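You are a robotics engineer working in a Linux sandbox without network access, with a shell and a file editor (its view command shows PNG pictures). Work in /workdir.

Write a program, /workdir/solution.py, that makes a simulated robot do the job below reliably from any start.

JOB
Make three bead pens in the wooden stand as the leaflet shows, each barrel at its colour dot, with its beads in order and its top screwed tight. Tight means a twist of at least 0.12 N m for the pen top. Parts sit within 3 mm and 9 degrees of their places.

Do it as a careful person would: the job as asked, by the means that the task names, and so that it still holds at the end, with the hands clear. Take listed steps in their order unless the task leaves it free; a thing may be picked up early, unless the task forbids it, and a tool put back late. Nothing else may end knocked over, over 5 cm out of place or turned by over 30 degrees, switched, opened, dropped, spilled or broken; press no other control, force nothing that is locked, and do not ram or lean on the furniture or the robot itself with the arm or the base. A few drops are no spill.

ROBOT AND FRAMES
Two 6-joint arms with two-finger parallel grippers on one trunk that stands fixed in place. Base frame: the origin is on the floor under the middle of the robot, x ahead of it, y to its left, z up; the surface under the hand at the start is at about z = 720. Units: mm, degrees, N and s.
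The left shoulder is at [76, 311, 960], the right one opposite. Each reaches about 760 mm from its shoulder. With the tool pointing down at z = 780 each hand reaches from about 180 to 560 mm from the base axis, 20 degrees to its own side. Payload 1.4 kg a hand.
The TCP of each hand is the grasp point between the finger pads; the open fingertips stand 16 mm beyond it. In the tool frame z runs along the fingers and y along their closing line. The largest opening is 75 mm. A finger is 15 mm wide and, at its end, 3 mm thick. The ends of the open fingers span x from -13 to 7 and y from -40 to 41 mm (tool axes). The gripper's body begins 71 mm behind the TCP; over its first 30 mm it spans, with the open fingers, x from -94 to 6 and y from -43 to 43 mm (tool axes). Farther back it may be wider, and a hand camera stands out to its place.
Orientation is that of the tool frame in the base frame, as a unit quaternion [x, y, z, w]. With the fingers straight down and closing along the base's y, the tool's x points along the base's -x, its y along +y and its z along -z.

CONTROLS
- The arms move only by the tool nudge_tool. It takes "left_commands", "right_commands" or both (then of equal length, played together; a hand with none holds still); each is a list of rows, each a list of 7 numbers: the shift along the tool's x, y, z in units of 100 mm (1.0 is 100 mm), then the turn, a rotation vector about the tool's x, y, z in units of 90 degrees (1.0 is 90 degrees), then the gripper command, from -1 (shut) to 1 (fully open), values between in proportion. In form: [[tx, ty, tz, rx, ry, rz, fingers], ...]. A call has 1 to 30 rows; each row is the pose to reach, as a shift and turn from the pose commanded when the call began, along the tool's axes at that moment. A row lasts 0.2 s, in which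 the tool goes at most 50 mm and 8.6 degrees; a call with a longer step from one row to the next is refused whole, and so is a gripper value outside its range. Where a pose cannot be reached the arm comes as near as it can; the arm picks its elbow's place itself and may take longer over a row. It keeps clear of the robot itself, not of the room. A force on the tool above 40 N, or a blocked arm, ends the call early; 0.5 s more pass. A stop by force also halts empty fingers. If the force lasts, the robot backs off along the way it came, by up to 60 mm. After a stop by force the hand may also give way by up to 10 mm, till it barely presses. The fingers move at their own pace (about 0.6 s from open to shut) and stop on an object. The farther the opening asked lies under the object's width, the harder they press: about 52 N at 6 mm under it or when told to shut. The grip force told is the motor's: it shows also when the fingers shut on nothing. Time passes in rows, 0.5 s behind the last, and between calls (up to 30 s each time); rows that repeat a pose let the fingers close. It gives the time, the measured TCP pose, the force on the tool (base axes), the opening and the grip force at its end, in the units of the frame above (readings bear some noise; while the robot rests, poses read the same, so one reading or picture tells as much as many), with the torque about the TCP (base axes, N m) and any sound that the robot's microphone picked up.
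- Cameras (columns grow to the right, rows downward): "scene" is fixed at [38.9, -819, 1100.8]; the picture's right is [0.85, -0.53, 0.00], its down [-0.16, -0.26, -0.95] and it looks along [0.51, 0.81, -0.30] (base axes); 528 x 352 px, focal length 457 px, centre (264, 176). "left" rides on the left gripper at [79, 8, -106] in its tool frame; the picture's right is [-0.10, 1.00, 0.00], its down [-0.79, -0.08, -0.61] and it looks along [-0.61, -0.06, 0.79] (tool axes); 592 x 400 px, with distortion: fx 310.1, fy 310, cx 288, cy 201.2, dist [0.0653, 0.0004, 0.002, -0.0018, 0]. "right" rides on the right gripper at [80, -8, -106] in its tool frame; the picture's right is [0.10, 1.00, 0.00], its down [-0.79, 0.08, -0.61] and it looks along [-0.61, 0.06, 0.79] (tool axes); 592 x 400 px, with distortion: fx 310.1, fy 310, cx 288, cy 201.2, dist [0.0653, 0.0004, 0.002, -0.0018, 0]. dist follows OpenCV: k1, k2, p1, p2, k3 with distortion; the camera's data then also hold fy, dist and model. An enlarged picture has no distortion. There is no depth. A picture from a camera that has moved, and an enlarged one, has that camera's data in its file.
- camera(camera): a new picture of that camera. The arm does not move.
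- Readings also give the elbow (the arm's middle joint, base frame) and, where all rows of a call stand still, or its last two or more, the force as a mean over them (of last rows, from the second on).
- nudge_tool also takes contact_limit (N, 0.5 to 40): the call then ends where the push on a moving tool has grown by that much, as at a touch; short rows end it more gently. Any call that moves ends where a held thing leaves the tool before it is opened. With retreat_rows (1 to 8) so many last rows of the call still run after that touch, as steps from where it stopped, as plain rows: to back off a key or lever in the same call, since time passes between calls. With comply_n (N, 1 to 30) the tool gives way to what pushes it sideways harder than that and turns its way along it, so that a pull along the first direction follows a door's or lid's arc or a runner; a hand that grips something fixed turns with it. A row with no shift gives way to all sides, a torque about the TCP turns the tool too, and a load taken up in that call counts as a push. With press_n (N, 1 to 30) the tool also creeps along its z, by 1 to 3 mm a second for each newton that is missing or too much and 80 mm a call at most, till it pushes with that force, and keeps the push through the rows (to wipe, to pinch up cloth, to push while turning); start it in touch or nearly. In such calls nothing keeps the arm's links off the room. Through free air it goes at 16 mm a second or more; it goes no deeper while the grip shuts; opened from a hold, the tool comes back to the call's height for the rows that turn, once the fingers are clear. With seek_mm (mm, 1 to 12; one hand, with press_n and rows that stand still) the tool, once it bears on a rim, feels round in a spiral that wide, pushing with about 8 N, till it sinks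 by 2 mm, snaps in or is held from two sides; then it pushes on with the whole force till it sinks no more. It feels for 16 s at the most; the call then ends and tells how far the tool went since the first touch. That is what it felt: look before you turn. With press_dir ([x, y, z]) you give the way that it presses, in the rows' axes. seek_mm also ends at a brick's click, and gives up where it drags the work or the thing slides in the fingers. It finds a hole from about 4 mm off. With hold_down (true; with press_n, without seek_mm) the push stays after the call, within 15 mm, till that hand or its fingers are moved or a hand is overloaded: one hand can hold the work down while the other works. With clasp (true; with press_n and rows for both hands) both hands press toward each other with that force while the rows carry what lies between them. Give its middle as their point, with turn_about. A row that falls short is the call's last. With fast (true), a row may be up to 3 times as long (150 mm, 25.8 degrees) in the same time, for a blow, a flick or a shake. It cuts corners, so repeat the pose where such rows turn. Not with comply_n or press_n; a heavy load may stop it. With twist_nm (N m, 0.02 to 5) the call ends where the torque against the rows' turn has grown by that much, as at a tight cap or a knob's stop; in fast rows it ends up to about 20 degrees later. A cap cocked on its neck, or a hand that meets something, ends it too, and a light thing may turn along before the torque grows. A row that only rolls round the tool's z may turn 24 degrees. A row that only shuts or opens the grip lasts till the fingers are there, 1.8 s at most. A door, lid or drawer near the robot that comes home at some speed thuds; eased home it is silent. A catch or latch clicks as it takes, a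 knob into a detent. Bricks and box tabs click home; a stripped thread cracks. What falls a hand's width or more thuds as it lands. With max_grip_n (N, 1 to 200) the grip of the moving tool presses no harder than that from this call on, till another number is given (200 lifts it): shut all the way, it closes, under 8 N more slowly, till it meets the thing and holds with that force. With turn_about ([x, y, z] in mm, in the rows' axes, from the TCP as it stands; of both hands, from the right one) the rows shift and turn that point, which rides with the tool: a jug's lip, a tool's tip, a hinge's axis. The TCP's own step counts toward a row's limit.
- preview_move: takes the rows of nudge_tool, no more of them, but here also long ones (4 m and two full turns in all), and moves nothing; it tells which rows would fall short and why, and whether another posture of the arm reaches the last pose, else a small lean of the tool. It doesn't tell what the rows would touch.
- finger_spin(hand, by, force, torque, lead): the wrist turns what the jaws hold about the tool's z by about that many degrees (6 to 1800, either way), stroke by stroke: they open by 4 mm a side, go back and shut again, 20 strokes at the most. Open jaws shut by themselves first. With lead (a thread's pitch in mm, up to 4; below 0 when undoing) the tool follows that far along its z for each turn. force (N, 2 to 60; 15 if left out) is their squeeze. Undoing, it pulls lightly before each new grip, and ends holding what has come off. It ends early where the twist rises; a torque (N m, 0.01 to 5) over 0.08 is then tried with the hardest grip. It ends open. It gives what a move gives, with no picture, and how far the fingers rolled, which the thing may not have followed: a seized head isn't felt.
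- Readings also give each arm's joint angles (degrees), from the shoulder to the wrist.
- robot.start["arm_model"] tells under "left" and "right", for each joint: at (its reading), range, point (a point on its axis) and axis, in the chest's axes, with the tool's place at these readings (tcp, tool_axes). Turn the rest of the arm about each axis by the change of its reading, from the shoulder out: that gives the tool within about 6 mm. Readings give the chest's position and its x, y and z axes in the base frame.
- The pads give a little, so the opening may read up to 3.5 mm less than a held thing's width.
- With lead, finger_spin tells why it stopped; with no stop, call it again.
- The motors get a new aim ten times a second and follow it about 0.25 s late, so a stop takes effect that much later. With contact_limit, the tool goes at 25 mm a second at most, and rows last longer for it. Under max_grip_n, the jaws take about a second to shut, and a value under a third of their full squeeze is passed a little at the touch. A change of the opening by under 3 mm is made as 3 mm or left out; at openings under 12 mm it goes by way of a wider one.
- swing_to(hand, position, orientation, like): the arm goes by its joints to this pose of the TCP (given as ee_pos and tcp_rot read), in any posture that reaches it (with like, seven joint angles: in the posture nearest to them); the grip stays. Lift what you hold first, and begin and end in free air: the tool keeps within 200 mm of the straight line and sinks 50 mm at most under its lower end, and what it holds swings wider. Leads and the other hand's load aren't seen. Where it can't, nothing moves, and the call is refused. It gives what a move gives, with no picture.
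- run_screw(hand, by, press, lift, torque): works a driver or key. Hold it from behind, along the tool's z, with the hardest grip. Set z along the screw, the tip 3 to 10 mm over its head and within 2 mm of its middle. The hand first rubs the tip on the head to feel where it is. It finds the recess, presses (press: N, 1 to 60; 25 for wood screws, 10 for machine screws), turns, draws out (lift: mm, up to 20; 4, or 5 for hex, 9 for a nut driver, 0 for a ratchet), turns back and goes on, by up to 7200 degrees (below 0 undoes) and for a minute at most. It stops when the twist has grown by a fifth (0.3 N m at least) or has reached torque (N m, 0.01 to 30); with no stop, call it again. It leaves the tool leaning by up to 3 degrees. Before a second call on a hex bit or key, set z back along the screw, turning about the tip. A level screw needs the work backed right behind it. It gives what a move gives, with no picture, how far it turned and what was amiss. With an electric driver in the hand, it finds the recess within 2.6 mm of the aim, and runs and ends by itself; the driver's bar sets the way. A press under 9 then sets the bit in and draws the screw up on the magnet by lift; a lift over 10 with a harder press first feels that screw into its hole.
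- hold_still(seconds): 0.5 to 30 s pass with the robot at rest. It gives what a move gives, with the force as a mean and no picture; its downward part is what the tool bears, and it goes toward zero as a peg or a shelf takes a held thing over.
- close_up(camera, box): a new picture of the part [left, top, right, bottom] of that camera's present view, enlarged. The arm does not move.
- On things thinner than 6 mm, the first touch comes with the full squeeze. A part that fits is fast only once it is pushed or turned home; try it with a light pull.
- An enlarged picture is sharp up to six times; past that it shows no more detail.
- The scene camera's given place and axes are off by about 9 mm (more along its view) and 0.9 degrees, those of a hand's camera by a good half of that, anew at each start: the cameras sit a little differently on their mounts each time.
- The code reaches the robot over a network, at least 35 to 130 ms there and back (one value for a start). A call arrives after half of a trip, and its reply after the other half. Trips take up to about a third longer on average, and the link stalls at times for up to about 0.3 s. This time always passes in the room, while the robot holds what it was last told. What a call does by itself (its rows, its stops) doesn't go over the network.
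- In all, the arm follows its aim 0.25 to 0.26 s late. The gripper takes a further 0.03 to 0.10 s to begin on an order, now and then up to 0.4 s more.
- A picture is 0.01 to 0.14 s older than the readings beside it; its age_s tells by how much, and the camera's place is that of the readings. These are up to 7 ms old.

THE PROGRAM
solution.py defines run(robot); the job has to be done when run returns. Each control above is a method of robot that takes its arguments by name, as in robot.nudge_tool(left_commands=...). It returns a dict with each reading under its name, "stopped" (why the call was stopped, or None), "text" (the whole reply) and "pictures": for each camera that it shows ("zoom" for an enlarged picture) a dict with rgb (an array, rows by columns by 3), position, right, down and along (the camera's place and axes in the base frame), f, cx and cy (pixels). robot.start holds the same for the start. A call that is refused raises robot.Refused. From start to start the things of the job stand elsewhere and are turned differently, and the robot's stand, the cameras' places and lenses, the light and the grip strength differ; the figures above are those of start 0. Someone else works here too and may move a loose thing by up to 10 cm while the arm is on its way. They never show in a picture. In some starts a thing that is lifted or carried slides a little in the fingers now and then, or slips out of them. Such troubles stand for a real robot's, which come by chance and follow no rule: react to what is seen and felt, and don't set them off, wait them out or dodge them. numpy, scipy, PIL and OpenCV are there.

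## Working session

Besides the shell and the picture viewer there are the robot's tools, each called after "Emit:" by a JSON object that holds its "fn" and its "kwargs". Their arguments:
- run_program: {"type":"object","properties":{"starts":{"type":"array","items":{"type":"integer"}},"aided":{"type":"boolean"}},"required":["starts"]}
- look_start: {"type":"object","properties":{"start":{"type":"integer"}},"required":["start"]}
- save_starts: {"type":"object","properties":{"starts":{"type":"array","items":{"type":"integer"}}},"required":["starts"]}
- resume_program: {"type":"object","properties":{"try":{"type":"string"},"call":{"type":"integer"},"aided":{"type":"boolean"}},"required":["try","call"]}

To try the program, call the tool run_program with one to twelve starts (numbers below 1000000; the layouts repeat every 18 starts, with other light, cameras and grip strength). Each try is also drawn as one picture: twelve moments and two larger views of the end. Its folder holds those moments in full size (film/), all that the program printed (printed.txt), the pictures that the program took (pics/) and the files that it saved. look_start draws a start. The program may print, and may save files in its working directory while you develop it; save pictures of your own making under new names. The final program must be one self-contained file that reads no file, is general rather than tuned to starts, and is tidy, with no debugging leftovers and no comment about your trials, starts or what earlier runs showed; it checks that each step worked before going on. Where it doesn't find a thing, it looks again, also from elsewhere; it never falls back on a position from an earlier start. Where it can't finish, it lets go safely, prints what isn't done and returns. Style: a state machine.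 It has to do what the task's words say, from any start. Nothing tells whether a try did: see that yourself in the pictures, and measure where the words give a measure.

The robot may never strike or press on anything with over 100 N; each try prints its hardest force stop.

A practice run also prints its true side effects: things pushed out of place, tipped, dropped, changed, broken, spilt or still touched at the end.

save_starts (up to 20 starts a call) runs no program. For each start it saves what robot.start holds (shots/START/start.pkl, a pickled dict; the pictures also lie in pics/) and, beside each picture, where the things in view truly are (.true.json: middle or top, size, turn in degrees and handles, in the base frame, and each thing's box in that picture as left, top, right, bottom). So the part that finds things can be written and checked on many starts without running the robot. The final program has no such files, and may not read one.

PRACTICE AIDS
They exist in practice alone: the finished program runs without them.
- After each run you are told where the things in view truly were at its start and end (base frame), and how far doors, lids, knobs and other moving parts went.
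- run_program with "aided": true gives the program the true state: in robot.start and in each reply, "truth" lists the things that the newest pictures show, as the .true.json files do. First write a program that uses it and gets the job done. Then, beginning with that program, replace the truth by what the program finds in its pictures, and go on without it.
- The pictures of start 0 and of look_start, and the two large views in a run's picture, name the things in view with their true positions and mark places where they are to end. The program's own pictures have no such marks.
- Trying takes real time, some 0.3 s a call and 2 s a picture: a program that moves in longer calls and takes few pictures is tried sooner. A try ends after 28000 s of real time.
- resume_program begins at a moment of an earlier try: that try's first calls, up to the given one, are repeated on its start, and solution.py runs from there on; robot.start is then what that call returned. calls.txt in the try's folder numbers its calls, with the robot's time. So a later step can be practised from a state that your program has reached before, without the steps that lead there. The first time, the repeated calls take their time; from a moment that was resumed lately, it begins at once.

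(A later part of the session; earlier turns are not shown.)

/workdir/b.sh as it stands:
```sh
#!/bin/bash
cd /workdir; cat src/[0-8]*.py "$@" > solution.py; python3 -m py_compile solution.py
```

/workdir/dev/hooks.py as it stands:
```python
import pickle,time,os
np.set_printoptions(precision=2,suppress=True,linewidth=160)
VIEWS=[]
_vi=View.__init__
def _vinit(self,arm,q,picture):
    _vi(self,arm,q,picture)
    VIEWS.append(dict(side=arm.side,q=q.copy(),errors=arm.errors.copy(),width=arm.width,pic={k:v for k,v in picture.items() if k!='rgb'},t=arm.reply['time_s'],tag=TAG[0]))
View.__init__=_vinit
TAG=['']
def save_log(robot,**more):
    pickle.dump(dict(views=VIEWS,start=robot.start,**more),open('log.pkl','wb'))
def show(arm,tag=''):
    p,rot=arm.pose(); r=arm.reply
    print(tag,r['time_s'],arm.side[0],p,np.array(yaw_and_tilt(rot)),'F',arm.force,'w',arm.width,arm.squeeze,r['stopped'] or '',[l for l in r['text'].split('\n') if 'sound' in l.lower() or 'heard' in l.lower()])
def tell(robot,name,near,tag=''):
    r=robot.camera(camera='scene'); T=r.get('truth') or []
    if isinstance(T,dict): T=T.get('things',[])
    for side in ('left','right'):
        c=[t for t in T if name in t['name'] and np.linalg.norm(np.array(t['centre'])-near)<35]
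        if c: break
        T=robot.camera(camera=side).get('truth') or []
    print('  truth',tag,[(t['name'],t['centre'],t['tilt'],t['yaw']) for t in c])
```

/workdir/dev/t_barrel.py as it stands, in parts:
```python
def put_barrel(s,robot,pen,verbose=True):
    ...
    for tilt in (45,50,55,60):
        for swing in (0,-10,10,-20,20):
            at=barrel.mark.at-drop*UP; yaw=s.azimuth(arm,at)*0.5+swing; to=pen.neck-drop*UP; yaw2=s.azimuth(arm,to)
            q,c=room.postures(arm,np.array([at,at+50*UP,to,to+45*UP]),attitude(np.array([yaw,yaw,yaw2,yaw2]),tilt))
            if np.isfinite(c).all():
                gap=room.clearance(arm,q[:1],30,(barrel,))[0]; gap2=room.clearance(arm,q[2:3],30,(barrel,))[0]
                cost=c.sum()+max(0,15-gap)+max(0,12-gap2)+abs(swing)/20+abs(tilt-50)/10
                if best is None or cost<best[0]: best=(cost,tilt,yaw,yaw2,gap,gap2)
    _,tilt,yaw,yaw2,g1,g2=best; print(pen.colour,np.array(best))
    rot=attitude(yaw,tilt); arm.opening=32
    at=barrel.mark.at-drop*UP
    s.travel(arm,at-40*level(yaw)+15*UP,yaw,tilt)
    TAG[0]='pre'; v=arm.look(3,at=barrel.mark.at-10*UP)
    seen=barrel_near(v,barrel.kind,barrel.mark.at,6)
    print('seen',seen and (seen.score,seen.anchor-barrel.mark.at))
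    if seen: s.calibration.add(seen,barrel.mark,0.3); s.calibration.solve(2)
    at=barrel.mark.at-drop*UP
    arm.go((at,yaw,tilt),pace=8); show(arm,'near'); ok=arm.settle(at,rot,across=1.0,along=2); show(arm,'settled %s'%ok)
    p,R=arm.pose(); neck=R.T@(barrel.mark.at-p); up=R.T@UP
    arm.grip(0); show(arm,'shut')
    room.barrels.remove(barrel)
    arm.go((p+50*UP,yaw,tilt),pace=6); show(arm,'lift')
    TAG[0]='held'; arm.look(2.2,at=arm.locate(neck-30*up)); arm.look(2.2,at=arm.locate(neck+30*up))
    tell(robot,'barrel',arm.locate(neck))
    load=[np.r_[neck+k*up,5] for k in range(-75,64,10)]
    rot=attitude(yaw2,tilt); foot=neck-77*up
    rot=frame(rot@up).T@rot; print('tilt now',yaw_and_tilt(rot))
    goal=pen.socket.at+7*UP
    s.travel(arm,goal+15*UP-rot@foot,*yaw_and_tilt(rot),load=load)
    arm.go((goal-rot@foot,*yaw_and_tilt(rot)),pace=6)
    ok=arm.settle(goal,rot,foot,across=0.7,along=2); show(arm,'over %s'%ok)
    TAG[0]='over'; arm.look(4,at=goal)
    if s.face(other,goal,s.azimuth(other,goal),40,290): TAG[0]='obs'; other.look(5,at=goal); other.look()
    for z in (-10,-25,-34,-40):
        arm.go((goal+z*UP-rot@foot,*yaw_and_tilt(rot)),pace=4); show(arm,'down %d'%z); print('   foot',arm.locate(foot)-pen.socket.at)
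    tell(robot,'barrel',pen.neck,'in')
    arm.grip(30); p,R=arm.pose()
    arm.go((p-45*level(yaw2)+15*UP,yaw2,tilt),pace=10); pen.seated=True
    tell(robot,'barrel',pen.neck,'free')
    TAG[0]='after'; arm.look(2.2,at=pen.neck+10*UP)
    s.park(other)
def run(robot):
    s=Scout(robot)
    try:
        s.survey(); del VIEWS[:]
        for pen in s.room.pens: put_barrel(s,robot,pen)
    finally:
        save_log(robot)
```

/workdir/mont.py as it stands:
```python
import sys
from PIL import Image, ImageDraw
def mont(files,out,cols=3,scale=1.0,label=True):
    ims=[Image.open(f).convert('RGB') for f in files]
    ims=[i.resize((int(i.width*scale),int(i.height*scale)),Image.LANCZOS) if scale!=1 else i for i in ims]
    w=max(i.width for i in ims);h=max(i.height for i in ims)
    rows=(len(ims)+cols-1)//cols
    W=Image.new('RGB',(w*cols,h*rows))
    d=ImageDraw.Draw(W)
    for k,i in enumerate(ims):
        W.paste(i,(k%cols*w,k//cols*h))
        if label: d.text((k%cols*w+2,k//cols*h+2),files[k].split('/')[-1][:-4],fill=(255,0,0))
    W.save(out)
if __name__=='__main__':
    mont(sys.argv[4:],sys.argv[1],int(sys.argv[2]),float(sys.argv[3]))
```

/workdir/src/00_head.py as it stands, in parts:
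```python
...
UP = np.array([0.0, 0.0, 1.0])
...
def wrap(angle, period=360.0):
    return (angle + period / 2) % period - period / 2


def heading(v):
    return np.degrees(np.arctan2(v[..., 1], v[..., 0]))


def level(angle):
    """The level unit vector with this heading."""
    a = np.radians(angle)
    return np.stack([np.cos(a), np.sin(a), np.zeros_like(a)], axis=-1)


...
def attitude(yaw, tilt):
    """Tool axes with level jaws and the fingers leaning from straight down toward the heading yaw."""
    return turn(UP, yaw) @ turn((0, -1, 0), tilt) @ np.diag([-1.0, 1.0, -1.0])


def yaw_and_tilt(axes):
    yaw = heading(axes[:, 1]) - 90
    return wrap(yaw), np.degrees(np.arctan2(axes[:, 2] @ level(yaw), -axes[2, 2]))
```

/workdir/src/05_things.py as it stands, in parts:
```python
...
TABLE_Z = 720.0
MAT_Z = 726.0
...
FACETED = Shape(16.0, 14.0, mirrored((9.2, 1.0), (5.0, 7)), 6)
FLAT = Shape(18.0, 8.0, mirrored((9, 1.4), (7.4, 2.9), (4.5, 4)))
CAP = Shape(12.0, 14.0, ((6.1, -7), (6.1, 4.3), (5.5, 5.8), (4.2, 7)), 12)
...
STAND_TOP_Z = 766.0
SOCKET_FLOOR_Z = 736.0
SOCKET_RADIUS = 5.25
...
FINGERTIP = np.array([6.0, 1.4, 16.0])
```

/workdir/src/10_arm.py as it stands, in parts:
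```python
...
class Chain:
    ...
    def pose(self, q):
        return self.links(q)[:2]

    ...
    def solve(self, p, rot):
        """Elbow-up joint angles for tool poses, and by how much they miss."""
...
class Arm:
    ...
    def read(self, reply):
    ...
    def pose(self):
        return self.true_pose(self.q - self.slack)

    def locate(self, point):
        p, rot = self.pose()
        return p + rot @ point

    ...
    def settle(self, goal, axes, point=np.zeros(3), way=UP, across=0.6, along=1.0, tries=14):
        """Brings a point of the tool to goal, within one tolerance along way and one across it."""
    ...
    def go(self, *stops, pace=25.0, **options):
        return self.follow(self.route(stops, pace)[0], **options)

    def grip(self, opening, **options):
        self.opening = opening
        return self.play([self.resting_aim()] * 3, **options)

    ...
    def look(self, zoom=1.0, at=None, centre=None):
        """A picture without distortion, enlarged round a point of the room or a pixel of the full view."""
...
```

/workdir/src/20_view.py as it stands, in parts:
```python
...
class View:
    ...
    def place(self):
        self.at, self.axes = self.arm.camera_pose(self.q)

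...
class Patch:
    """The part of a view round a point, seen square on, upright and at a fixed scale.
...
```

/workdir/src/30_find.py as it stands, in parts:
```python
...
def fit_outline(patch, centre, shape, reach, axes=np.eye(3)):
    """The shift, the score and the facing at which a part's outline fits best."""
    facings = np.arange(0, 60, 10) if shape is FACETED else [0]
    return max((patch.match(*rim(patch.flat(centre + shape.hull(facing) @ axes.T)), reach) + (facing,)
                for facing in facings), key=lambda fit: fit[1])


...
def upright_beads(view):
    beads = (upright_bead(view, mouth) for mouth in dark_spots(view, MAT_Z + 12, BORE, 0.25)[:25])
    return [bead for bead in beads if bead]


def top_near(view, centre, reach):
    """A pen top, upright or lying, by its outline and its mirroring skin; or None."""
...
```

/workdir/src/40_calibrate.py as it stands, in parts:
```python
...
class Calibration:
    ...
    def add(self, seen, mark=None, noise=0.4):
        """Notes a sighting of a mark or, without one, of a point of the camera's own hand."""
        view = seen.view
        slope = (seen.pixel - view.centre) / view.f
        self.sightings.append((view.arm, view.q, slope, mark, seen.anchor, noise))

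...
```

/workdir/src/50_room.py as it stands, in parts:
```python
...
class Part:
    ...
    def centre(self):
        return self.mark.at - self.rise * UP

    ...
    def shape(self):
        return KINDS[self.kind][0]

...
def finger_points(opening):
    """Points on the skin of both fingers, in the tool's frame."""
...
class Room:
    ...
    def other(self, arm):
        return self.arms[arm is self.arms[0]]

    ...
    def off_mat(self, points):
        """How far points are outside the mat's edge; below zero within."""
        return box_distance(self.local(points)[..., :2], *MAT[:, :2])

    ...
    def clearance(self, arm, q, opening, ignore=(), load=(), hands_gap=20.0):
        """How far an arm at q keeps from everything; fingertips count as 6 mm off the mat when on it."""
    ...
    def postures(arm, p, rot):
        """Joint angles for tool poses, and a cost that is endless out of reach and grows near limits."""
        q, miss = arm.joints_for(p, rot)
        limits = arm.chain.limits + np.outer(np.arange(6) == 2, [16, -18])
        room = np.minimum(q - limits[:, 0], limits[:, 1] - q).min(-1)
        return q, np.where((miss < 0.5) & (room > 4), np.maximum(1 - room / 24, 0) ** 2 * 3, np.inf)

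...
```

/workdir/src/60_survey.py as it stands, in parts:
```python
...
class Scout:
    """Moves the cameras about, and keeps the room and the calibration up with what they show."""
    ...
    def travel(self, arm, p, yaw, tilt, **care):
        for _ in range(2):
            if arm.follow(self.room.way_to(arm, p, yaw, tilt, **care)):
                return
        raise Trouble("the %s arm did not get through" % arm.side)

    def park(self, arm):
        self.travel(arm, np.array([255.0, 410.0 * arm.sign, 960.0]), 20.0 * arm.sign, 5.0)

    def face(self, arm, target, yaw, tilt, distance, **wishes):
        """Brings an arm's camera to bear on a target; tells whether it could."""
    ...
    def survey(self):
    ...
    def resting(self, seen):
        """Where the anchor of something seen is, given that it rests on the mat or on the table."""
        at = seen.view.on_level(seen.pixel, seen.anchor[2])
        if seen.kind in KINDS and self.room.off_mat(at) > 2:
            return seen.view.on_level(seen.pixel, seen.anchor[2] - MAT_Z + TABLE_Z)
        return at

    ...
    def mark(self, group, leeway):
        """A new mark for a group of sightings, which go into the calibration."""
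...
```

Emit:
{"fn": "run_program", "kwargs": {"starts": [3], "aided": true}}

```text
start 3: the program ran to its end; ended at 174 s after 139 calls; force stops 0; side effects: none; picture: runs/013_start3/film.png
truly, at the start (base frame, mm): pen barrel middle [445.0, -370.0, 796.0], turned -90.0 degrees; round bead middle [317.0, 183.0, 733.0], turned -102.0 degrees; faceted bead middle [239.0, -265.0, 733.0], turned 99.0 degrees; flat bead middle [276.0, 286.0, 730.0], turned -169.0 degrees; round bead middle [427.0, 129.0, 733.0], turned 169.0 degrees; pen barrel middle [445.0, -270.0, 796.0], turned -90.0 degrees; flat bead middle [255.0, 140.0, 730.0], turned -90.0 degrees; round bead middle [416.0, 282.0, 733.0], turned 57.0 degrees; faceted bead middle [345.0, 99.0, 733.0], turned -44.0 degrees; pen barrel middle [445.0, -320.0, 796.0], turned -90.0 degrees; faceted bead middle [255.0, 195.0, 733.0], turned -90.0 degrees; round bead middle [410.0, 217.0, 733.0], turned -24.0 degrees; flat bead middle [315.0, 250.0, 730.0], turned -90.0 degrees; pen top middle [275.0, 39.0, 733.0], turned 169.0 degrees; pen top middle [214.0, -42.0, 733.0], turned 110.0 degrees; pen top middle [293.0, -171.0, 733.0], turned 78.0 degrees
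truly, at the end (base frame, mm): pen barrel middle [365.0, 20.0, 802.0], turned -59.0 degrees; round bead middle [317.0, 183.0, 733.0], turned -102.0 degrees; flat bead middle [276.0, 286.0, 730.0], turned -169.0 degrees; round bead middle [427.0, 129.0, 733.0], turned 169.0 degrees; pen barrel middle [365.0, -51.0, 802.0], turned -31.0 degrees; flat bead middle [255.0, 140.0, 730.0], turned -90.0 degrees; round bead middle [416.0, 282.0, 733.0], turned 57.0 degrees; faceted bead middle [345.0, 99.0, 733.0], turned -44.0 degrees; pen barrel middle [365.0, -120.0, 802.0], turned -57.0 degrees; faceted bead middle [255.0, 195.0, 733.0], turned -90.0 degrees; round bead middle [410.0, 217.0, 733.0], turned -24.0 degrees; flat bead middle [315.0, 250.0, 730.0], turned -90.0 degrees; pen top middle [275.0, 39.0, 733.0], turned 169.0 degrees; pen top middle [293.0, -171.0, 733.0], turned 78.0 degrees; project board middle [345.0, -50.0, 738.0], turned -90.0 degrees; pen stand middle [365.0, -50.0, 746.0], turned -90.0 degrees
-2060.65,   543.88,   -41.89]))
near 95.3 r [ 437.76 -269.56  790.05] [-17.51  54.84] F [-3.3  0.8  1.5] w 30.3 0.1  []
settled True 102.2 r [ 439.4  -271.58  789.11] [-18.17  55.38] F [-1.8 -0.6 -0.4] w 30.3 0.0  []
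shut 103.4 r [ 439.44 -271.57  789.11] [-18.18  55.39] F [-1.5 -1.   0.7] w 9.2 59.3  []
lift 106.1 r [ 438.34 -269.99  838.07] [-17.65  55.31] F [-0.6 -0.7 -2.8] w 9.2 59.1  []
  truth  [('pen barrel', [443.0, -269.0, 845.0], 1, -89.0)]
tilt now (np.float64(39.8671595210329), np.float64(55.381885358784196))
over True 116.2 r [359.05 -50.64 834.07] [39.92 55.12] F [-2.1 -0.8 -0.2] w 9.2 58.9  []
down -10 122.9 r [360.43 -49.49 824.88] [39.92 55.59] F [1.2 0.7 0.8] w 9.2 58.8  []
   foot [ 1.89  1.81 -2.13]
down -25 124.8 r [360.51 -49.72 810.05] [39.8  55.94] F [0.5 0.  1.9] w 9.2 59.0  []
   foot [  2.32   1.76 -16.96]
down -34 126.4 r [359.57 -49.4  802.01] [39.89 56.31] F [-0.2  0.2  0.9] w 9.2 58.9  []
   foot [  1.64   2.39 -25.  ]
down -40 128.0 r [359.59 -49.36 795.6 ] [39.88 56.21] F [-0.2 -0.8  2.2] w 9.2 58.7  []
   foot [  1.57   2.38 -31.41]
  truth in [('pen barrel', [364.0, -51.0, 803.0], 1, -30.0)]
  truth free [('pen barrel', [365.0, -50.0, 802.0], 0, -30.0)]
purple [ 3.66 45.   -1.66 30.96 24.05 16.73]
seen (np.float32(0.9692688), array([6.08, 1.88, 0.  ]))
near 142.8 r [ 439.69 -322.08  791.84] [-1.74 45.13] F [-3.6 -1.3  1.4] w 33.0 0.0  []
settled True 144.0 r [ 438.94 -321.55  789.31] [-1.63 44.75] F [-1.6  0.1 -1. ] w 33.0 0.1  []
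shut 145.1 r [ 439.04 -321.05  789.36] [-1.56 44.76] F [-1.4 -0.4 -0.8] w 9.2 58.7  []
lift 147.9 r [ 438.1  -320.99  839.49] [-1.56 44.78] F [ 0.4 -0.8 -2.1] w 9.5 59.6  []
  truth  [('pen barrel', [444.0, -320.0, 846.0], 0, -90.0)]
tilt now (np.float64(30.958310358675305), np.float64(44.75421042878604))
over True 154.1 r [ 358.16 -120.36  834.33] [30.88 44.66] F [ 0.8  0.4 -1.4] w 9.5 59.0  []
down -10 161.6 r [ 357.1  -120.55  826.05] [30.98 44.76] F [-0.5  1.4  2.2] w 9.5 58.8  []
   foot [-1.27  0.49 -0.76]
down -25 163.6 r [ 358.89 -119.82  810.02] [31.02 45.19] F [-1.1  1.   2.3] w 9.5 58.6  []
   foot [  0.97   1.39 -16.79]
down -34 165.1 r [ 358.19 -119.89  801.03] [31.1  45.24] F [-0.6  0.7  1.9] w 9.5 58.6  []
   foot [  0.26   1.43 -25.78]
down -40 166.5 r [ 359.14 -119.4   795.17] [31.09 45.2 ] F [-2.2  0.   3.9] w 9.5 58.9  []
   foot [  1.17   1.9  -31.64]
  truth in [('pen barrel', [364.0, -120.0, 802.0], 1, -57.0)]
  truth free [('pen barrel', [365.0, -120.0, 802.0], 0, -57.0)]
```

```bash
cd /workdir && head -24 runs/013_start3/printed.txt; F=$(ls runs/013_start3/pics/*zoom.png | tail -n 21); python3 mont.py /tmp/m.png 4 0.75 $(echo $F | cut -d' ' -f1-12)
```

```text
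pink [ 4.81 60.   14.66 46.92 15.44 19.4 ]
seen (np.float32(0.6800635), array([-13734.56,  -4203.95,  -1111.97]))
near 53.1 r [ 438.47 -370.64  792.32] [14.82 59.96] F [-1.9 -1.2  2.9] w 32.6 0.0  []
settled True 53.1 r [ 438.47 -370.64  792.32] [14.82 59.96] F [-1.9 -1.2  2.9] w 32.6 0.0  []
shut 54.3 r [ 438.98 -370.85  792.71] [14.82 60.06] F [-0.6 -0.9  0.5] w 9.2 59.0  []
lift 57.0 r [ 437.97 -370.88  842.67] [14.68 60.07] F [-0.2  0.8 -4.1] w 9.2 58.7  []
  truth  [('pen barrel', [444.0, -369.0, 845.0], 0, -92.0)]
tilt now (np.float64(46.92165711490273), np.float64(59.956701606595125))
over True 69.4 r [358.18  19.47 835.52] [47.03 59.68] F [ 0.  -0.1  0.3] w 9.2 59.5  []
down -10 75.1 r [358.38  19.38 826.86] [46.97 60.06] F [-0.7  0.5  1.7] w 9.2 59.2  []
   foot [ 0.4   0.15 -1.53]
down -25 77.1 r [358.83  20.12 812.58] [47.02 60.3 ] F [0.1 0.8 1. ] w 9.2 59.3  []
   foot [  1.01   1.11 -15.81]
down -34 78.6 r [358.91  20.2  803.67] [47.02 60.23] F [-0.6 -0.6  2.6] w 9.2 58.9  []
   foot [  1.05   1.15 -24.72]
down -40 80.2 r [359.45  20.78 798.51] [47.02 60.55] F [-0.5 -1.6  3.5] w 9.2 58.6  []
   foot [  1.81   1.97 -29.88]
  truth in [('pen barrel', [365.0, 20.0, 802.0], 0, -59.0)]
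  truth free [('pen barrel', [365.0, 20.0, 802.0], 0, -59.0)]
teal [  7.87  55.   -17.89  39.87  12.85  18.45]
seen (np.float32(0.9086308), array([-2060.65,   543.88,   -41.89]))
near 95.3 r [ 437.76 -269.56  790.05] [-17.51  54.84] F [-3.3  0.8  1.5] w 30.3 0.1  []
settled True 102.2 r [ 439.4  -271.58  789.11] [-18.17  55.38] F [-1.8 -0.6 -0.4] w 30.3 0.0  []
shut 103.4 r [ 439.44 -271.57  789.11] [-18.18  55.39] F [-1.5 -1.   0.7] w 9.2 59.3  []
```

View /tmp/m.png

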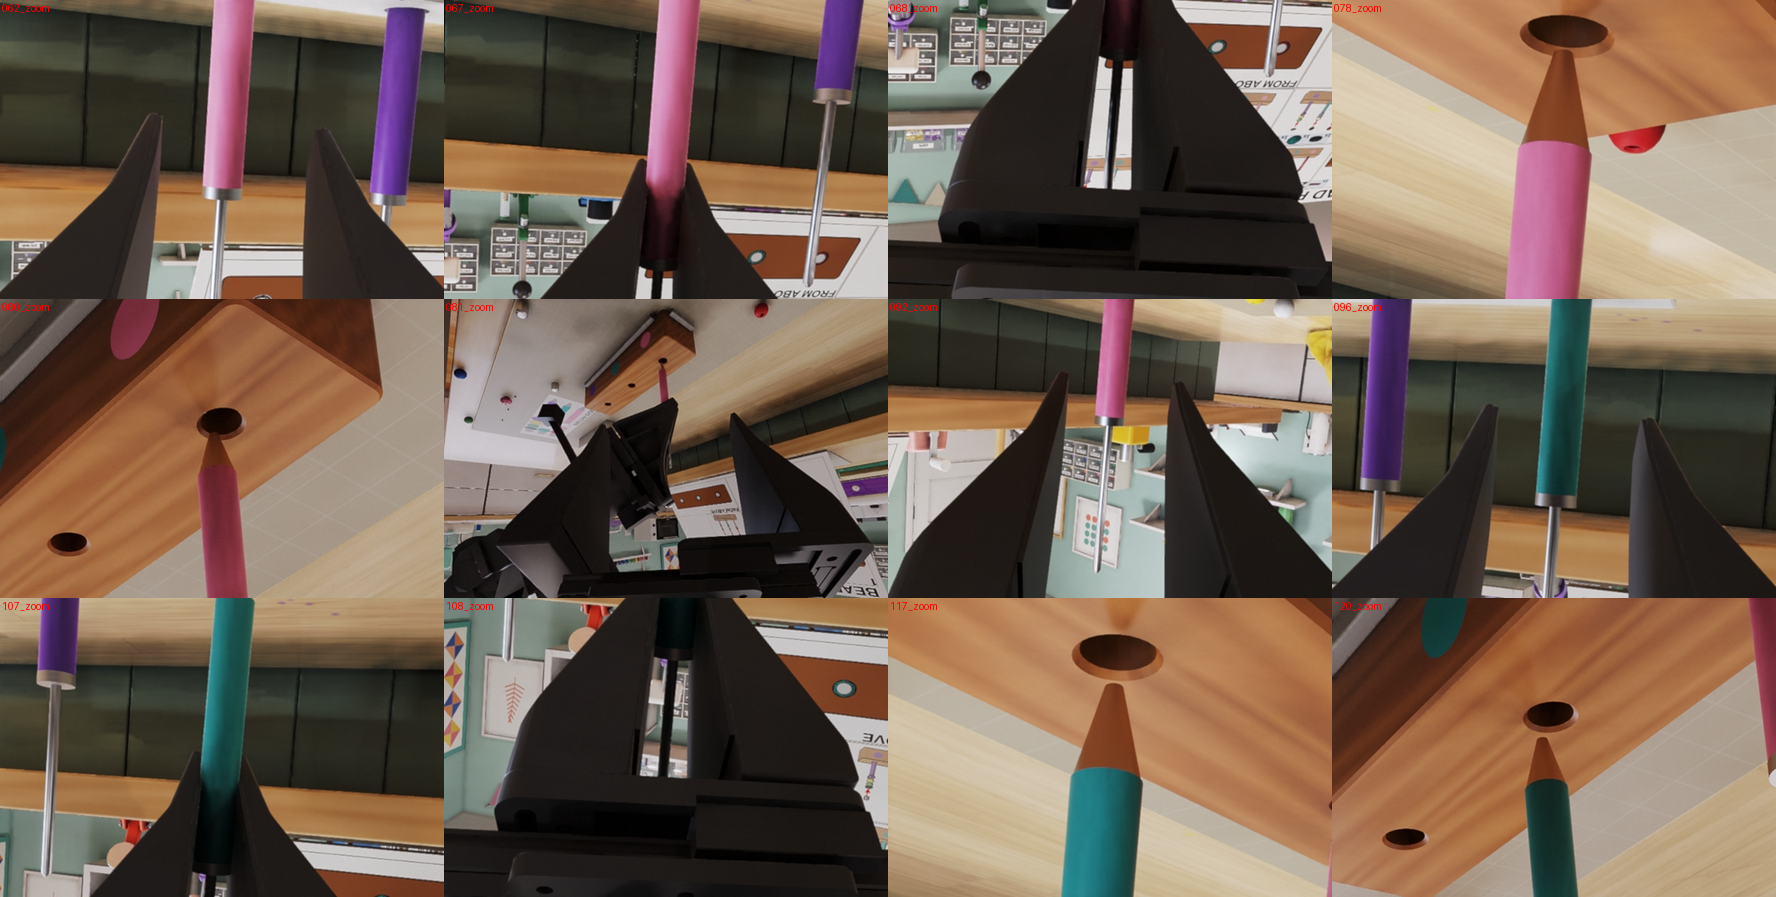

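```bash
cd /workdir && sed -i 's/^SOCKET_FLOOR_Z = 736.0/SOCKET_FLOOR_Z = 732.0/' src/05_things.py
cat > src/55_grips.py <<'EOF'

@dataclass
class Grip:
    """A way to take a part: the tool's pose on it."""
    arm: Arm
    p: np.ndarray
    yaw: float
    tilt: float
    cost: float

    @property
    def rot(self):
        return attitude(self.yaw, self.tilt)


def jaws_for(shape):
    return shape.width + 10


def pinch_poses(room, centre, shape, yaws, tilts):
    """Where the TCP goes to pinch a part low down, and by how much the mat's edge keeps it higher."""
    rot = attitude(yaws, tilts)
    lift = 2.5 if shape is CAP else 0.4 if shape is FLAT else 1.0
    corner = centre - (7.2 - 0.155 * np.abs(tilts))[:, None] * level(yaws)
    corner[:, 2] = centre[2] - shape.height / 2 + lift
    p = corner - rot @ (FINGERTIP * [1, 0, 1])
    tips = p[:, None] + finger_points(jaws_for(shape))[:36] @ rot.swapaxes(-1, -2)
    floor = np.where(room.off_mat(tips) < 2, MAT_Z, TABLE_Z)
    raised = np.maximum((floor + 0.4 - tips[..., 2]).max(1), 0)
    return p + raised[:, None] * UP, raised


def grips(room, arm, part, tilts, yaws=None):
    """The ways in which an arm can take a part, with their costs."""
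    azimuth = heading(part.centre - arm.chain.base)
    if yaws is None and part.shape is FACETED:
        yaws = (part.facing + 30 + np.add.outer(np.arange(0, 360, 60), [-9, 0, 9])).ravel()
    elif yaws is None:
        yaws = azimuth + np.arange(-90, 91, 10)
    yaws, tilts = (grid.ravel() for grid in np.meshgrid(yaws, tilts))
    swing = np.abs(wrap(yaws - azimuth))
    p, raised = pinch_poses(room, part.centre, part.shape, yaws, tilts)
    q, cost = room.postures(arm, np.array([p, p + 50 * UP]), attitude(yaws, tilts))
    cost = cost.mean(0) + (swing / 50) ** 2 + np.where(raised < 5, raised / 1.5, np.inf)
    usable = np.flatnonzero(np.isfinite(cost))
    if len(usable) == 0:
        return []
    gaps = room.clearance(arm, q[0, usable], jaws_for(part.shape), [part], hands_gap=-np.inf)
    return [Grip(arm, p[k], yaws[k], tilts[k], cost[k] + max(6 - gap, 0) ** 2 / 3)
            for k, gap in zip(usable, gaps) if gap > 0]


def threading_yaws(room, arm, pen, tilts):
    """For each tilt the best heading of an arm at a pen's rod, and its cost."""
    swings = np.arange(-30, 31, 10)
    yaws = heading(pen.tip - arm.chain.base) + swings
    rot = attitude(*np.meshgrid(yaws, tilts))
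    p = pen.tip + np.array([30, -8])[:, None, None, None] * UP - rot @ [2, 0, 12]
    cost = room.postures(arm, p, rot)[1].max(0) + (swings / 25) ** 2
    return {tilt: (yaws[row.argmin()], row.min()) for tilt, row in zip(tilts, cost)}
EOF
python3 - <<'EOF'
s=open('/workdir/dev/t_barrel.py').read()
s=s[:s.index('def run(')]
s=s.replace("    print('seen',seen and (seen.score,seen.anchor-barrel.mark.at))\n","")
import re
s=re.sub(r"; show\(arm,[^\n;]*\)(?=\n|;)","",s)
s=s.replace("""    TAG[0]='held'; arm.look(2.2,at=arm.locate(neck-30*up)); arm.look(2.2,at=arm.locate(neck+30*up))
    tell(robot,'barrel',arm.locate(neck))
""","").replace("; print('tilt now',yaw_and_tilt(rot))","")
a=s.index("    TAG[0]='over'"); b=s.index("    arm.grip(30)")
s=s[:a]+"    arm.go((goal-39*UP-rot@foot,*yaw_and_tilt(rot)),pace=4)\n"+s[b:]
s=s[:s.index("    tell(robot,'barrel',pen.neck,'free')")]
s=s.replace("; print(pen.colour,np.array(best))","")
open('/workdir/dev/t_barrel0.py','w').write(s)
EOF
cat > dev/t_bead.py <<'EOF'
def facing_of(view,part):
    patch=Patch(view,part.centre)
    return fit_outline(patch,part.centre,part.shape,2.0)[2]
def pick(s,robot,part,pen,tilts=(20,25,30,35,40)):
    room=s.room
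    def plan():
        best=None
        for arm in s.arms:
            ty=threading_yaws(room,arm,pen,tilts)
            for g in grips(room,arm,part,tilts):
                c=g.cost+ty[g.tilt][1]+((g.tilt-30)/12)**2
                if np.isfinite(c) and (best is None or c<best[0]): best=(c,g,ty[g.tilt][0])
        return best
    for attempt in range(2):
        best=plan()
        if best is None: print('no plan',part.kind); return None
        c,g,yaw2=best; arm=g.arm
        if attempt==0: s.park(room.other(arm))
        arm.opening=jaws_for(part.shape)
        s.travel(arm,g.p+50*UP,g.yaw,g.tilt)
        TAG[0]='pre '+part.kind; v=arm.look(3.5,at=part.centre)
        if part.kind=='top': seen=top_near(v,part.centre,6)
        else: seen=min((b for b in upright_beads(v) if b.kind==part.kind),key=lambda b:np.linalg.norm(b.anchor-part.mark.at),default=None)
        print(part.kind,arm.side,'cost %.1f'%c,g.yaw.round(),g.tilt,'seen',seen and (round(seen.score,2),s.resting(seen)-part.mark.at))
        if seen: s.calibration.add(seen,part.mark,0.15); s.calibration.solve(2); v.place()
        if part.shape is not FACETED: break
        part.facing=facing_of(v,part)
        if abs(wrap(g.yaw-part.facing-30,60))<12: break
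    p=pinch_poses(room,part.centre,part.shape,np.array([g.yaw]),np.array([g.tilt]))[0][0]
    arm.go((p+8*UP,g.yaw,g.tilt),pace=12); arm.go((p+1.5*UP,g.yaw,g.tilt),pace=3)
    t=arm.reply['time_s']; ok=arm.settle(p,g.rot,across=1.0,along=0.8)
    P,R=arm.pose(); hold=R.T@(part.centre-P); up=R.T@UP
    arm.grip(0); P2,R2=arm.pose(); print('   settle',ok,'%.0fs'%(arm.reply['time_s']-t),'hold',hold,'moved',P2-P,'w',arm.width)
    room.parts.remove(part)
    arm.go((P2+10*UP,g.yaw,g.tilt),pace=4); arm.go((P2+45*UP,g.yaw,g.tilt),pace=12)
    return arm,hold*[1,0,1],up,yaw2,g.tilt
def thread(s,robot,part,pen,arm,hold,up,yaw,tilt,release=True):
    room=s.room; other=room.other(arm); h=part.shape.height/2
    rot=attitude(yaw,tilt); goal=pen.tip+(h+4)*UP
    s.travel(arm,goal+20*UP-rot@hold,yaw,tilt,load=[np.r_[hold,9]])
    arm.go((goal-rot@hold,yaw,tilt),pace=5)
    okf=s.face(other,pen.tip,yaw+95*arm.sign,42,300,ignore=[pen])
    t=arm.reply['time_s']; ok=arm.settle(goal,rot,hold,across=0.5,along=1.5); print('   over',ok,'%.0fs'%(arm.reply['time_s']-t),'w',arm.width,'yaw',round(yaw),'obs',okf,np.array(yaw_and_tilt(other.pose()[1])))
    TAG[0]='own '+part.kind; arm.look(4,at=pen.tip); VIEWS[-1].update(hold=hold,up=up,tip=pen.tip)
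    TAG[0]='obs '+part.kind; other.look(6,at=pen.tip-8*UP); VIEWS[-1].update(held=arm.locate(hold),tip=pen.tip,rot=arm.pose()[1])
    tell(robot,'top' if part.kind=='top' else 'bead',goal,'over')
    for z in ((-8,-12) if part.kind=='top' else (-9,-19)):
        arm.go((goal+z*UP-rot@hold,yaw,tilt),pace=3); print('   down',z,arm.locate(hold)-goal,arm.force)
    TAG[0]='own2 '+part.kind; arm.look(4,at=pen.tip); TAG[0]='obs2 '+part.kind; other.look(6,at=pen.tip-8*UP)
    if not release: return
    arm.grip(30); p,R=arm.pose()
    arm.go((p+30*UP-10*level(yaw),yaw,tilt),pace=10); pen.layers+=1
    TAG[0]='after '+part.kind; other.look(5,at=pen.tip-30*UP)
    tell(robot,'top' if part.kind=='top' else 'bead',pen.tip-40*UP,'after')
EOF
cat > dev/r1.py <<'EOF'
def run(robot):
    s=Scout(robot)
    try:
        s.survey(); del VIEWS[:]
        for pen in s.room.pens[:1]: put_barrel(s,robot,pen)
        pen=s.room.pens[0]
        for kind in ('white','teal','gold','black'):
            part=[p for p in s.room.parts if p.kind==kind][0]
            got=pick(s,robot,part,pen)
            if got: thread(s,robot,part,pen,*got)
    finally:
        save_log(robot)
EOF
./b.sh dev/hooks.py dev/t_barrel0.py dev/t_bead.py dev/r1.py; tail -22 dev/t_barrel0.py
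```

```text
    rot=attitude(yaw,tilt); arm.opening=32
    at=barrel.mark.at-drop*UP
    s.travel(arm,at-40*level(yaw)+15*UP,yaw,tilt)
    TAG[0]='pre'; v=arm.look(3,at=barrel.mark.at-10*UP)
    seen=barrel_near(v,barrel.kind,barrel.mark.at,6)
    if seen: s.calibration.add(seen,barrel.mark,0.3); s.calibration.solve(2)
    at=barrel.mark.at-drop*UP
    arm.go((at,yaw,tilt),pace=8); ok=arm.settle(at,rot,across=1.0,along=2)
    p,R=arm.pose(); neck=R.T@(barrel.mark.at-p); up=R.T@UP
    arm.grip(0)
    room.barrels.remove(barrel)
    arm.go((p+50*UP,yaw,tilt),pace=6)
    load=[np.r_[neck+k*up,5] for k in range(-75,64,10)]
    rot=attitude(yaw2,tilt); foot=neck-77*up
    rot=frame(rot@up).T@rot
    goal=pen.socket.at+7*UP
    s.travel(arm,goal+15*UP-rot@foot,*yaw_and_tilt(rot),load=load)
    arm.go((goal-rot@foot,*yaw_and_tilt(rot)),pace=6)
    ok=arm.settle(goal,rot,foot,across=0.7,along=2)
    arm.go((goal-39*UP-rot@foot,*yaw_and_tilt(rot)),pace=4)
    arm.grip(30); p,R=arm.pose()
    arm.go((p-45*level(yaw2)+15*UP,yaw2,tilt),pace=10); pen.seated=True
```

Emit:
{"fn": "run_program", "kwargs": {"starts": [3], "aided": true}}

```text
start 3: the program crashed; ended at 118 s after 97 calls; force stops 0; side effects: bp pink is still touched; picture: runs/014_start3/film.png
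truly, at the start (base frame, mm): pen barrel middle [445.0, -370.0, 796.0], turned -90.0 degrees; round bead middle [317.0, 183.0, 733.0], turned -102.0 degrees; faceted bead middle [239.0, -265.0, 733.0], turned 99.0 degrees; flat bead middle [276.0, 286.0, 730.0], turned -169.0 degrees; round bead middle [427.0, 129.0, 733.0], turned 169.0 degrees; pen barrel middle [445.0, -270.0, 796.0], turned -90.0 degrees; flat bead middle [255.0, 140.0, 730.0], turned -90.0 degrees; round bead middle [416.0, 282.0, 733.0], turned 57.0 degrees; faceted bead middle [345.0, 99.0, 733.0], turned -44.0 degrees; pen barrel middle [445.0, -320.0, 796.0], turned -90.0 degrees; faceted bead middle [255.0, 195.0, 733.0], turned -90.0 degrees; round bead middle [410.0, 217.0, 733.0], turned -24.0 degrees; flat bead middle [315.0, 250.0, 730.0], turned -90.0 degrees; pen top middle [275.0, 39.0, 733.0], turned 169.0 degrees; pen top middle [214.0, -42.0, 733.0], turned 110.0 degrees; pen top middle [293.0, -171.0, 733.0], turned 78.0 degrees
truly, at the end (base frame, mm): pen barrel middle [367.0, 30.0, 803.0], turned -57.0 degrees; round bead middle [326.0, 193.0, 733.0], turned -106.0 degrees; faceted bead middle [244.0, -259.0, 733.0], turned 99.0 degrees; flat bead middle [284.0, 292.0, 730.0], turned -170.0 degrees; round bead middle [434.0, 134.0, 733.0], turned 168.0 degrees; pen barrel middle [450.0, -265.0, 796.0], turned -90.0 degrees; round bead middle [171.0, -226.0, 727.0], turned 78.0 degrees; flat bead middle [262.0, 146.0, 730.0], turned -90.0 degrees; round bead middle [424.0, 287.0, 733.0], turned 57.0 degrees; faceted bead middle [352.0, 105.0, 733.0], turned -44.0 degrees; pen barrel middle [449.0, -315.0, 796.0], turned -90.0 degrees; faceted bead middle [262.0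, 201.0, 733.0], turned -90.0 degrees; round bead middle [417.0, 222.0, 733.0], turned -25.0 degrees; round bead middle [196.0, -408.0, 727.0], turned 106.0 degrees; flat bead middle [322.0, 256.0, 730.0], turned -90.0 degrees; pen top middle [281.0, 45.0, 733.0], turned 169.0 degrees
white right cost 0.0 62.0 30 seen (np.float64(0.76), array([5.13, 4.95, 0.02]))
   settle True 3s hold [ 0.09 -0.2  12.43] moved [1.26 2.07 3.03] w 0.0
   over True 5s w 0.0 yaw 47 obs True [-47.99  42.47]
  truth over []
   down -9 [ 0.42  1.47 -9.65] [-0.2  0.8  1.5]
   down -19 [ -0.35   0.63 -21.06] [-0.7  0.7  1.6]
  truth after []
teal left cost 0.1 321.0 30 seen (np.float64(0.56), array([5.94, 5.99, 0.08]))
Traceback (most recent call last):
  File "solution.py", line 1418, in run
    got=pick(s,robot,part,pen)
  File "solution.py", line 1375, in pick
    s.travel(arm,g.p+50*UP,g.yaw,g.tilt)
    ~~~~~~~~^^^^^^^^^^^^^^^^^^^^^^^^^^^^
  File "solution.py", line 1168, in travel
    raise Trouble("the %s arm did not get through" % arm.side)
<run_path>.Trouble: the right arm did not get through
```

```bash
cd /workdir && wc -l src/* solution.py | tail -12; sed -n 52,100p runs/014_start3/calls.txt | tr '\n' ';'; grep -n "not get" -B0 runs/014_start3/printed.txt | head
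```

```text
    73 src/00_head.py
    82 src/05_things.py
   315 src/10_arm.py
   157 src/20_view.py
   196 src/30_find.py
    81 src/40_calibrate.py
   185 src/50_room.py
    60 src/55_grips.py
   148 src/60_survey.py
  1421 solution.py
  2718 total
52 38.9 s close_up;53 50.5 s nudge_tool;54 50.5 s close_up;55 52.8 s nudge_tool;56 54.0 s nudge_tool;57 55.1 s nudge_tool;58 57.9 s nudge_tool;59 64.1 s nudge_tool;60 65.7 s nudge_tool;61 68.6 s nudge_tool;62 69.8 s nudge_tool;63 71.7 s nudge_tool;64 73.0 s nudge_tool;65 77.1 s nudge_tool;66 77.1 s close_up;67 79.0 s nudge_tool;68 80.8 s nudge_tool;69 82.5 s nudge_tool;70 83.6 s nudge_tool;71 85.2 s nudge_tool;72 86.9 s nudge_tool;73 90.2 s nudge_tool;74 92.1 s nudge_tool;75 96.1 s nudge_tool;76 97.3 s nudge_tool;77 97.3 s close_up;78 97.4 s close_up;79 97.4 s camera;80 97.5 s camera;81 97.5 s camera;82 99.3 s nudge_tool;83 101.0 s nudge_tool;84 101.1 s close_up;85 101.1 s close_up;86 102.3 s nudge_tool;87 104.0 s nudge_tool;88 104.1 s close_up;89 104.1 s camera;90 104.2 s camera;91 104.2 s camera;92 108.4 s nudge_tool;93 111.1 s nudge_tool;94 111.2 s close_up;95 117.7 s nudge_tool;96 118.5 s nudge_tool;20:    raise Trouble("the %s arm did not get through" % arm.side)
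21:<run_path>.Trouble: the right arm did not get through
```

View /workdir/runs/014_start3/film.png

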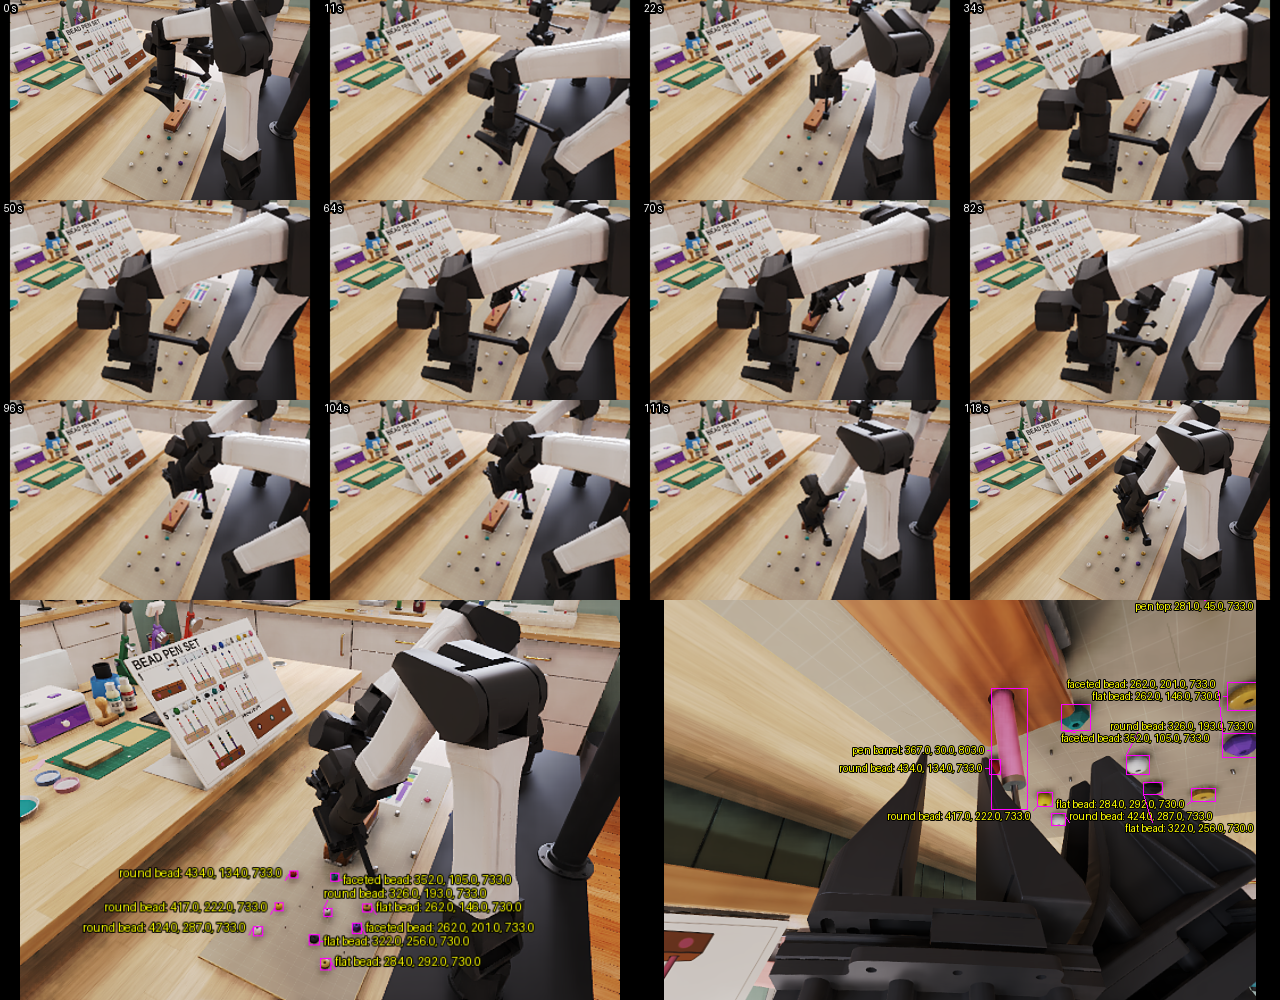

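```bash
cd /workdir && ls runs/014_start3/film; python3 - <<'EOF'
import glob,numpy as np,cv2
from PIL import Image
fs=sorted(glob.glob('/workdir/runs/014_start3/film/*.png'))
ims=[np.array(Image.open(f).convert('RGB')) for f in fs]; print(ims[0].shape)
h,w=ims[0].shape[:2]
for f,i in zip(fs,ims):
    if i.shape==ims[0].shape:
        a=np.float32(ims[0][int(h*.72):int(h*.97),int(w*.36):int(w*.52)].mean(-1)); b=np.float32(i[int(h*.72):int(h*.97),int(w*.36):int(w*.52)].mean(-1))
        print(f[-14:],np.round(cv2.phaseCorrelate(a,b)[0],1))
EOF
F=$(ls runs/014_start3/pics/*zoom.png | tail -n 8); python3 mont.py /tmp/m.png 4 0.75 $F
```

```text
00_0s.png
01_11s.png
02_22s.png
03_34s.png
04_50s.png
05_64s.png
06_70s.png
07_82s.png
08_96s.png
09_104s.png
10_111s.png
11_118s.png
(400, 640, 3)
film/00_0s.png [0. 0.]
ilm/01_11s.png [-0.1 -0.3]
ilm/02_22s.png [-0.1 -0.3]
ilm/03_34s.png [10.9 18.3]
ilm/04_50s.png [11.3 17.2]
ilm/05_64s.png [11.4 19.2]
ilm/06_70s.png [11.2 20.1]
ilm/07_82s.png [11.5 19.9]
ilm/08_96s.png [-4.8  0.4]
lm/09_104s.png [-4.8  0.5]
lm/10_111s.png [-4.9  0.5]
lm/11_118s.png [-5.1  1.3]
```

View /tmp/m.png

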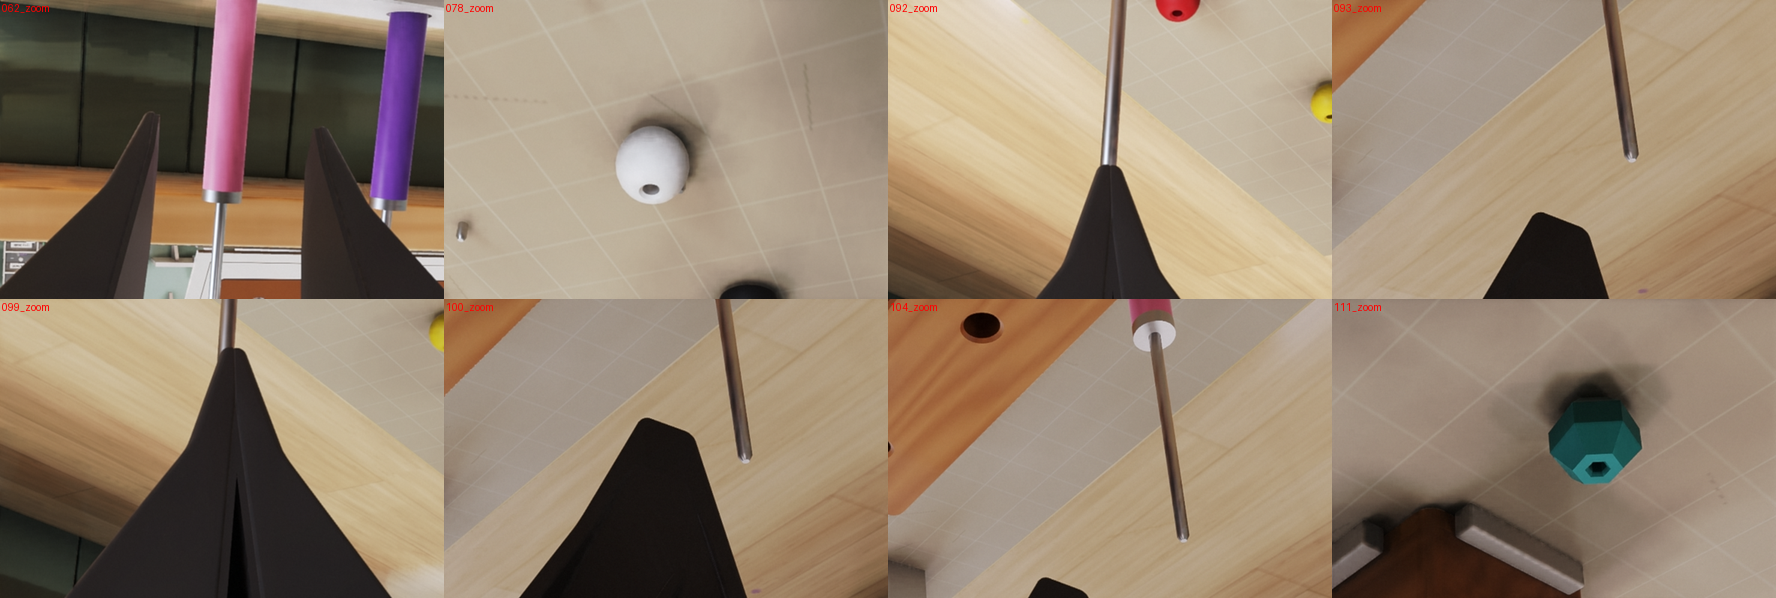

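```bash
cd /workdir && cat > solution.py <<'EOF'
def run(robot):
    s=robot.start
    print(s['time_s'],s['right_ee_pos'],s['right_grip_width'])
    print(s['text'][:600])
EOF
```

```text
(no output)
```

Emit:
{"fn": "resume_program", "kwargs": {"try": "014_start3", "call": 63}}

```text
start 3: the program ran to its end; ended at 72 s after 0 calls; force stops 0; side effects: none; picture: runs/015_start3/film.png
truly, at the start (base frame, mm): pen barrel middle [445.0, -370.0, 796.0], turned -90.0 degrees; round bead middle [317.0, 183.0, 733.0], turned -102.0 degrees; faceted bead middle [239.0, -265.0, 733.0], turned 99.0 degrees; flat bead middle [276.0, 286.0, 730.0], turned -169.0 degrees; round bead middle [427.0, 129.0, 733.0], turned 169.0 degrees; pen barrel middle [445.0, -270.0, 796.0], turned -90.0 degrees; flat bead middle [255.0, 140.0, 730.0], turned -90.0 degrees; round bead middle [416.0, 282.0, 733.0], turned 57.0 degrees; faceted bead middle [345.0, 99.0, 733.0], turned -44.0 degrees; pen barrel middle [445.0, -320.0, 796.0], turned -90.0 degrees; faceted bead middle [255.0, 195.0, 733.0], turned -90.0 degrees; round bead middle [410.0, 217.0, 733.0], turned -24.0 degrees; flat bead middle [315.0, 250.0, 730.0], turned -90.0 degrees; pen top middle [275.0, 39.0, 733.0], turned 169.0 degrees; pen top middle [214.0, -42.0, 733.0], turned 110.0 degrees; pen top middle [293.0, -171.0, 733.0], turned 78.0 degrees
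truly, at the end (base frame, mm): pen barrel middle [373.0, 28.0, 802.0], turned -57.0 degrees; round bead middle [324.0, 189.0, 733.0], turned -102.0 degrees; flat bead middle [284.0, 292.0, 730.0], turned -170.0 degrees; round bead middle [434.0, 134.0, 733.0], turned 168.0 degrees; pen barrel middle [450.0, -265.0, 796.0], turned -90.0 degrees; flat bead middle [262.0, 146.0, 730.0], turned -90.0 degrees; round bead middle [424.0, 287.0, 733.0], turned 57.0 degrees; faceted bead middle [352.0, 105.0, 733.0], turned -44.0 degrees; faceted bead middle [262.0, 201.0, 733.0], turned -90.0 degrees; round bead middle [417.0, 222.0, 733.0], turned -25.0 degrees; flat bead middle [322.0, 256.0, 730.0], turned -90.0 degrees; pen top middle [281.0, 45.0, 733.0], turned 169.0 degrees; pen top middle [298.0, -165.0, 733.0], turned 77.0 degrees; pen stand middle [372.0, -44.0, 746.0], turned -90.0 degrees; project board middle [351.0, -44.0, 738.0], turned -90.0 degrees; yellow t-shirt middle [390.0, 540.0, 752.0], its own corners (two of the hem, then the upper outer ends) [[394.0, 461.0, 721.0], [391.0, 533.0, 721.0], [494.0, 579.0, 721.0], [315.0, 479.0, 721.0]], the middle of its top edge [415.0, 634.0, 722.0], 21% lying open
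71.7 [333.2, -7.7, 825.0] 30.3
time_s: 71.7
left_ee_pos: [254.7, 412.8, 962.1]
left_tcp_rot: [-0.178, 0.983, 0.012, 0.051]
left_force: [0.8, -0.6, -0.7]
left_mean force: [0.44, 0.04, -1.07]
left_ft_torque: [0.02, -0.04, -0.05]
left_grip_width: 75.1
left_grip_force: 0.1
left_joint angles: [-28.8, -6.2, 0.0, 113.8, 66.4, 89.4, -8.3]
left_elbow: [51.9, 296.0, 1222.0]
right_ee_pos: [333.2, -7.7, 825.0]
right_tcp_rot: [-0.339, 0.786, 0.201, 0.476]
right_force: [0.9, 2.4, -2.7]
right_mean force: [1.57, 1.32, -2.34]
right_ft_torque: [0.07, -0.02, 0.01]
right_grip_width: 30.3
right_grip_force: 0.2
right_joint angles: [47.4, 19.8, 0
```

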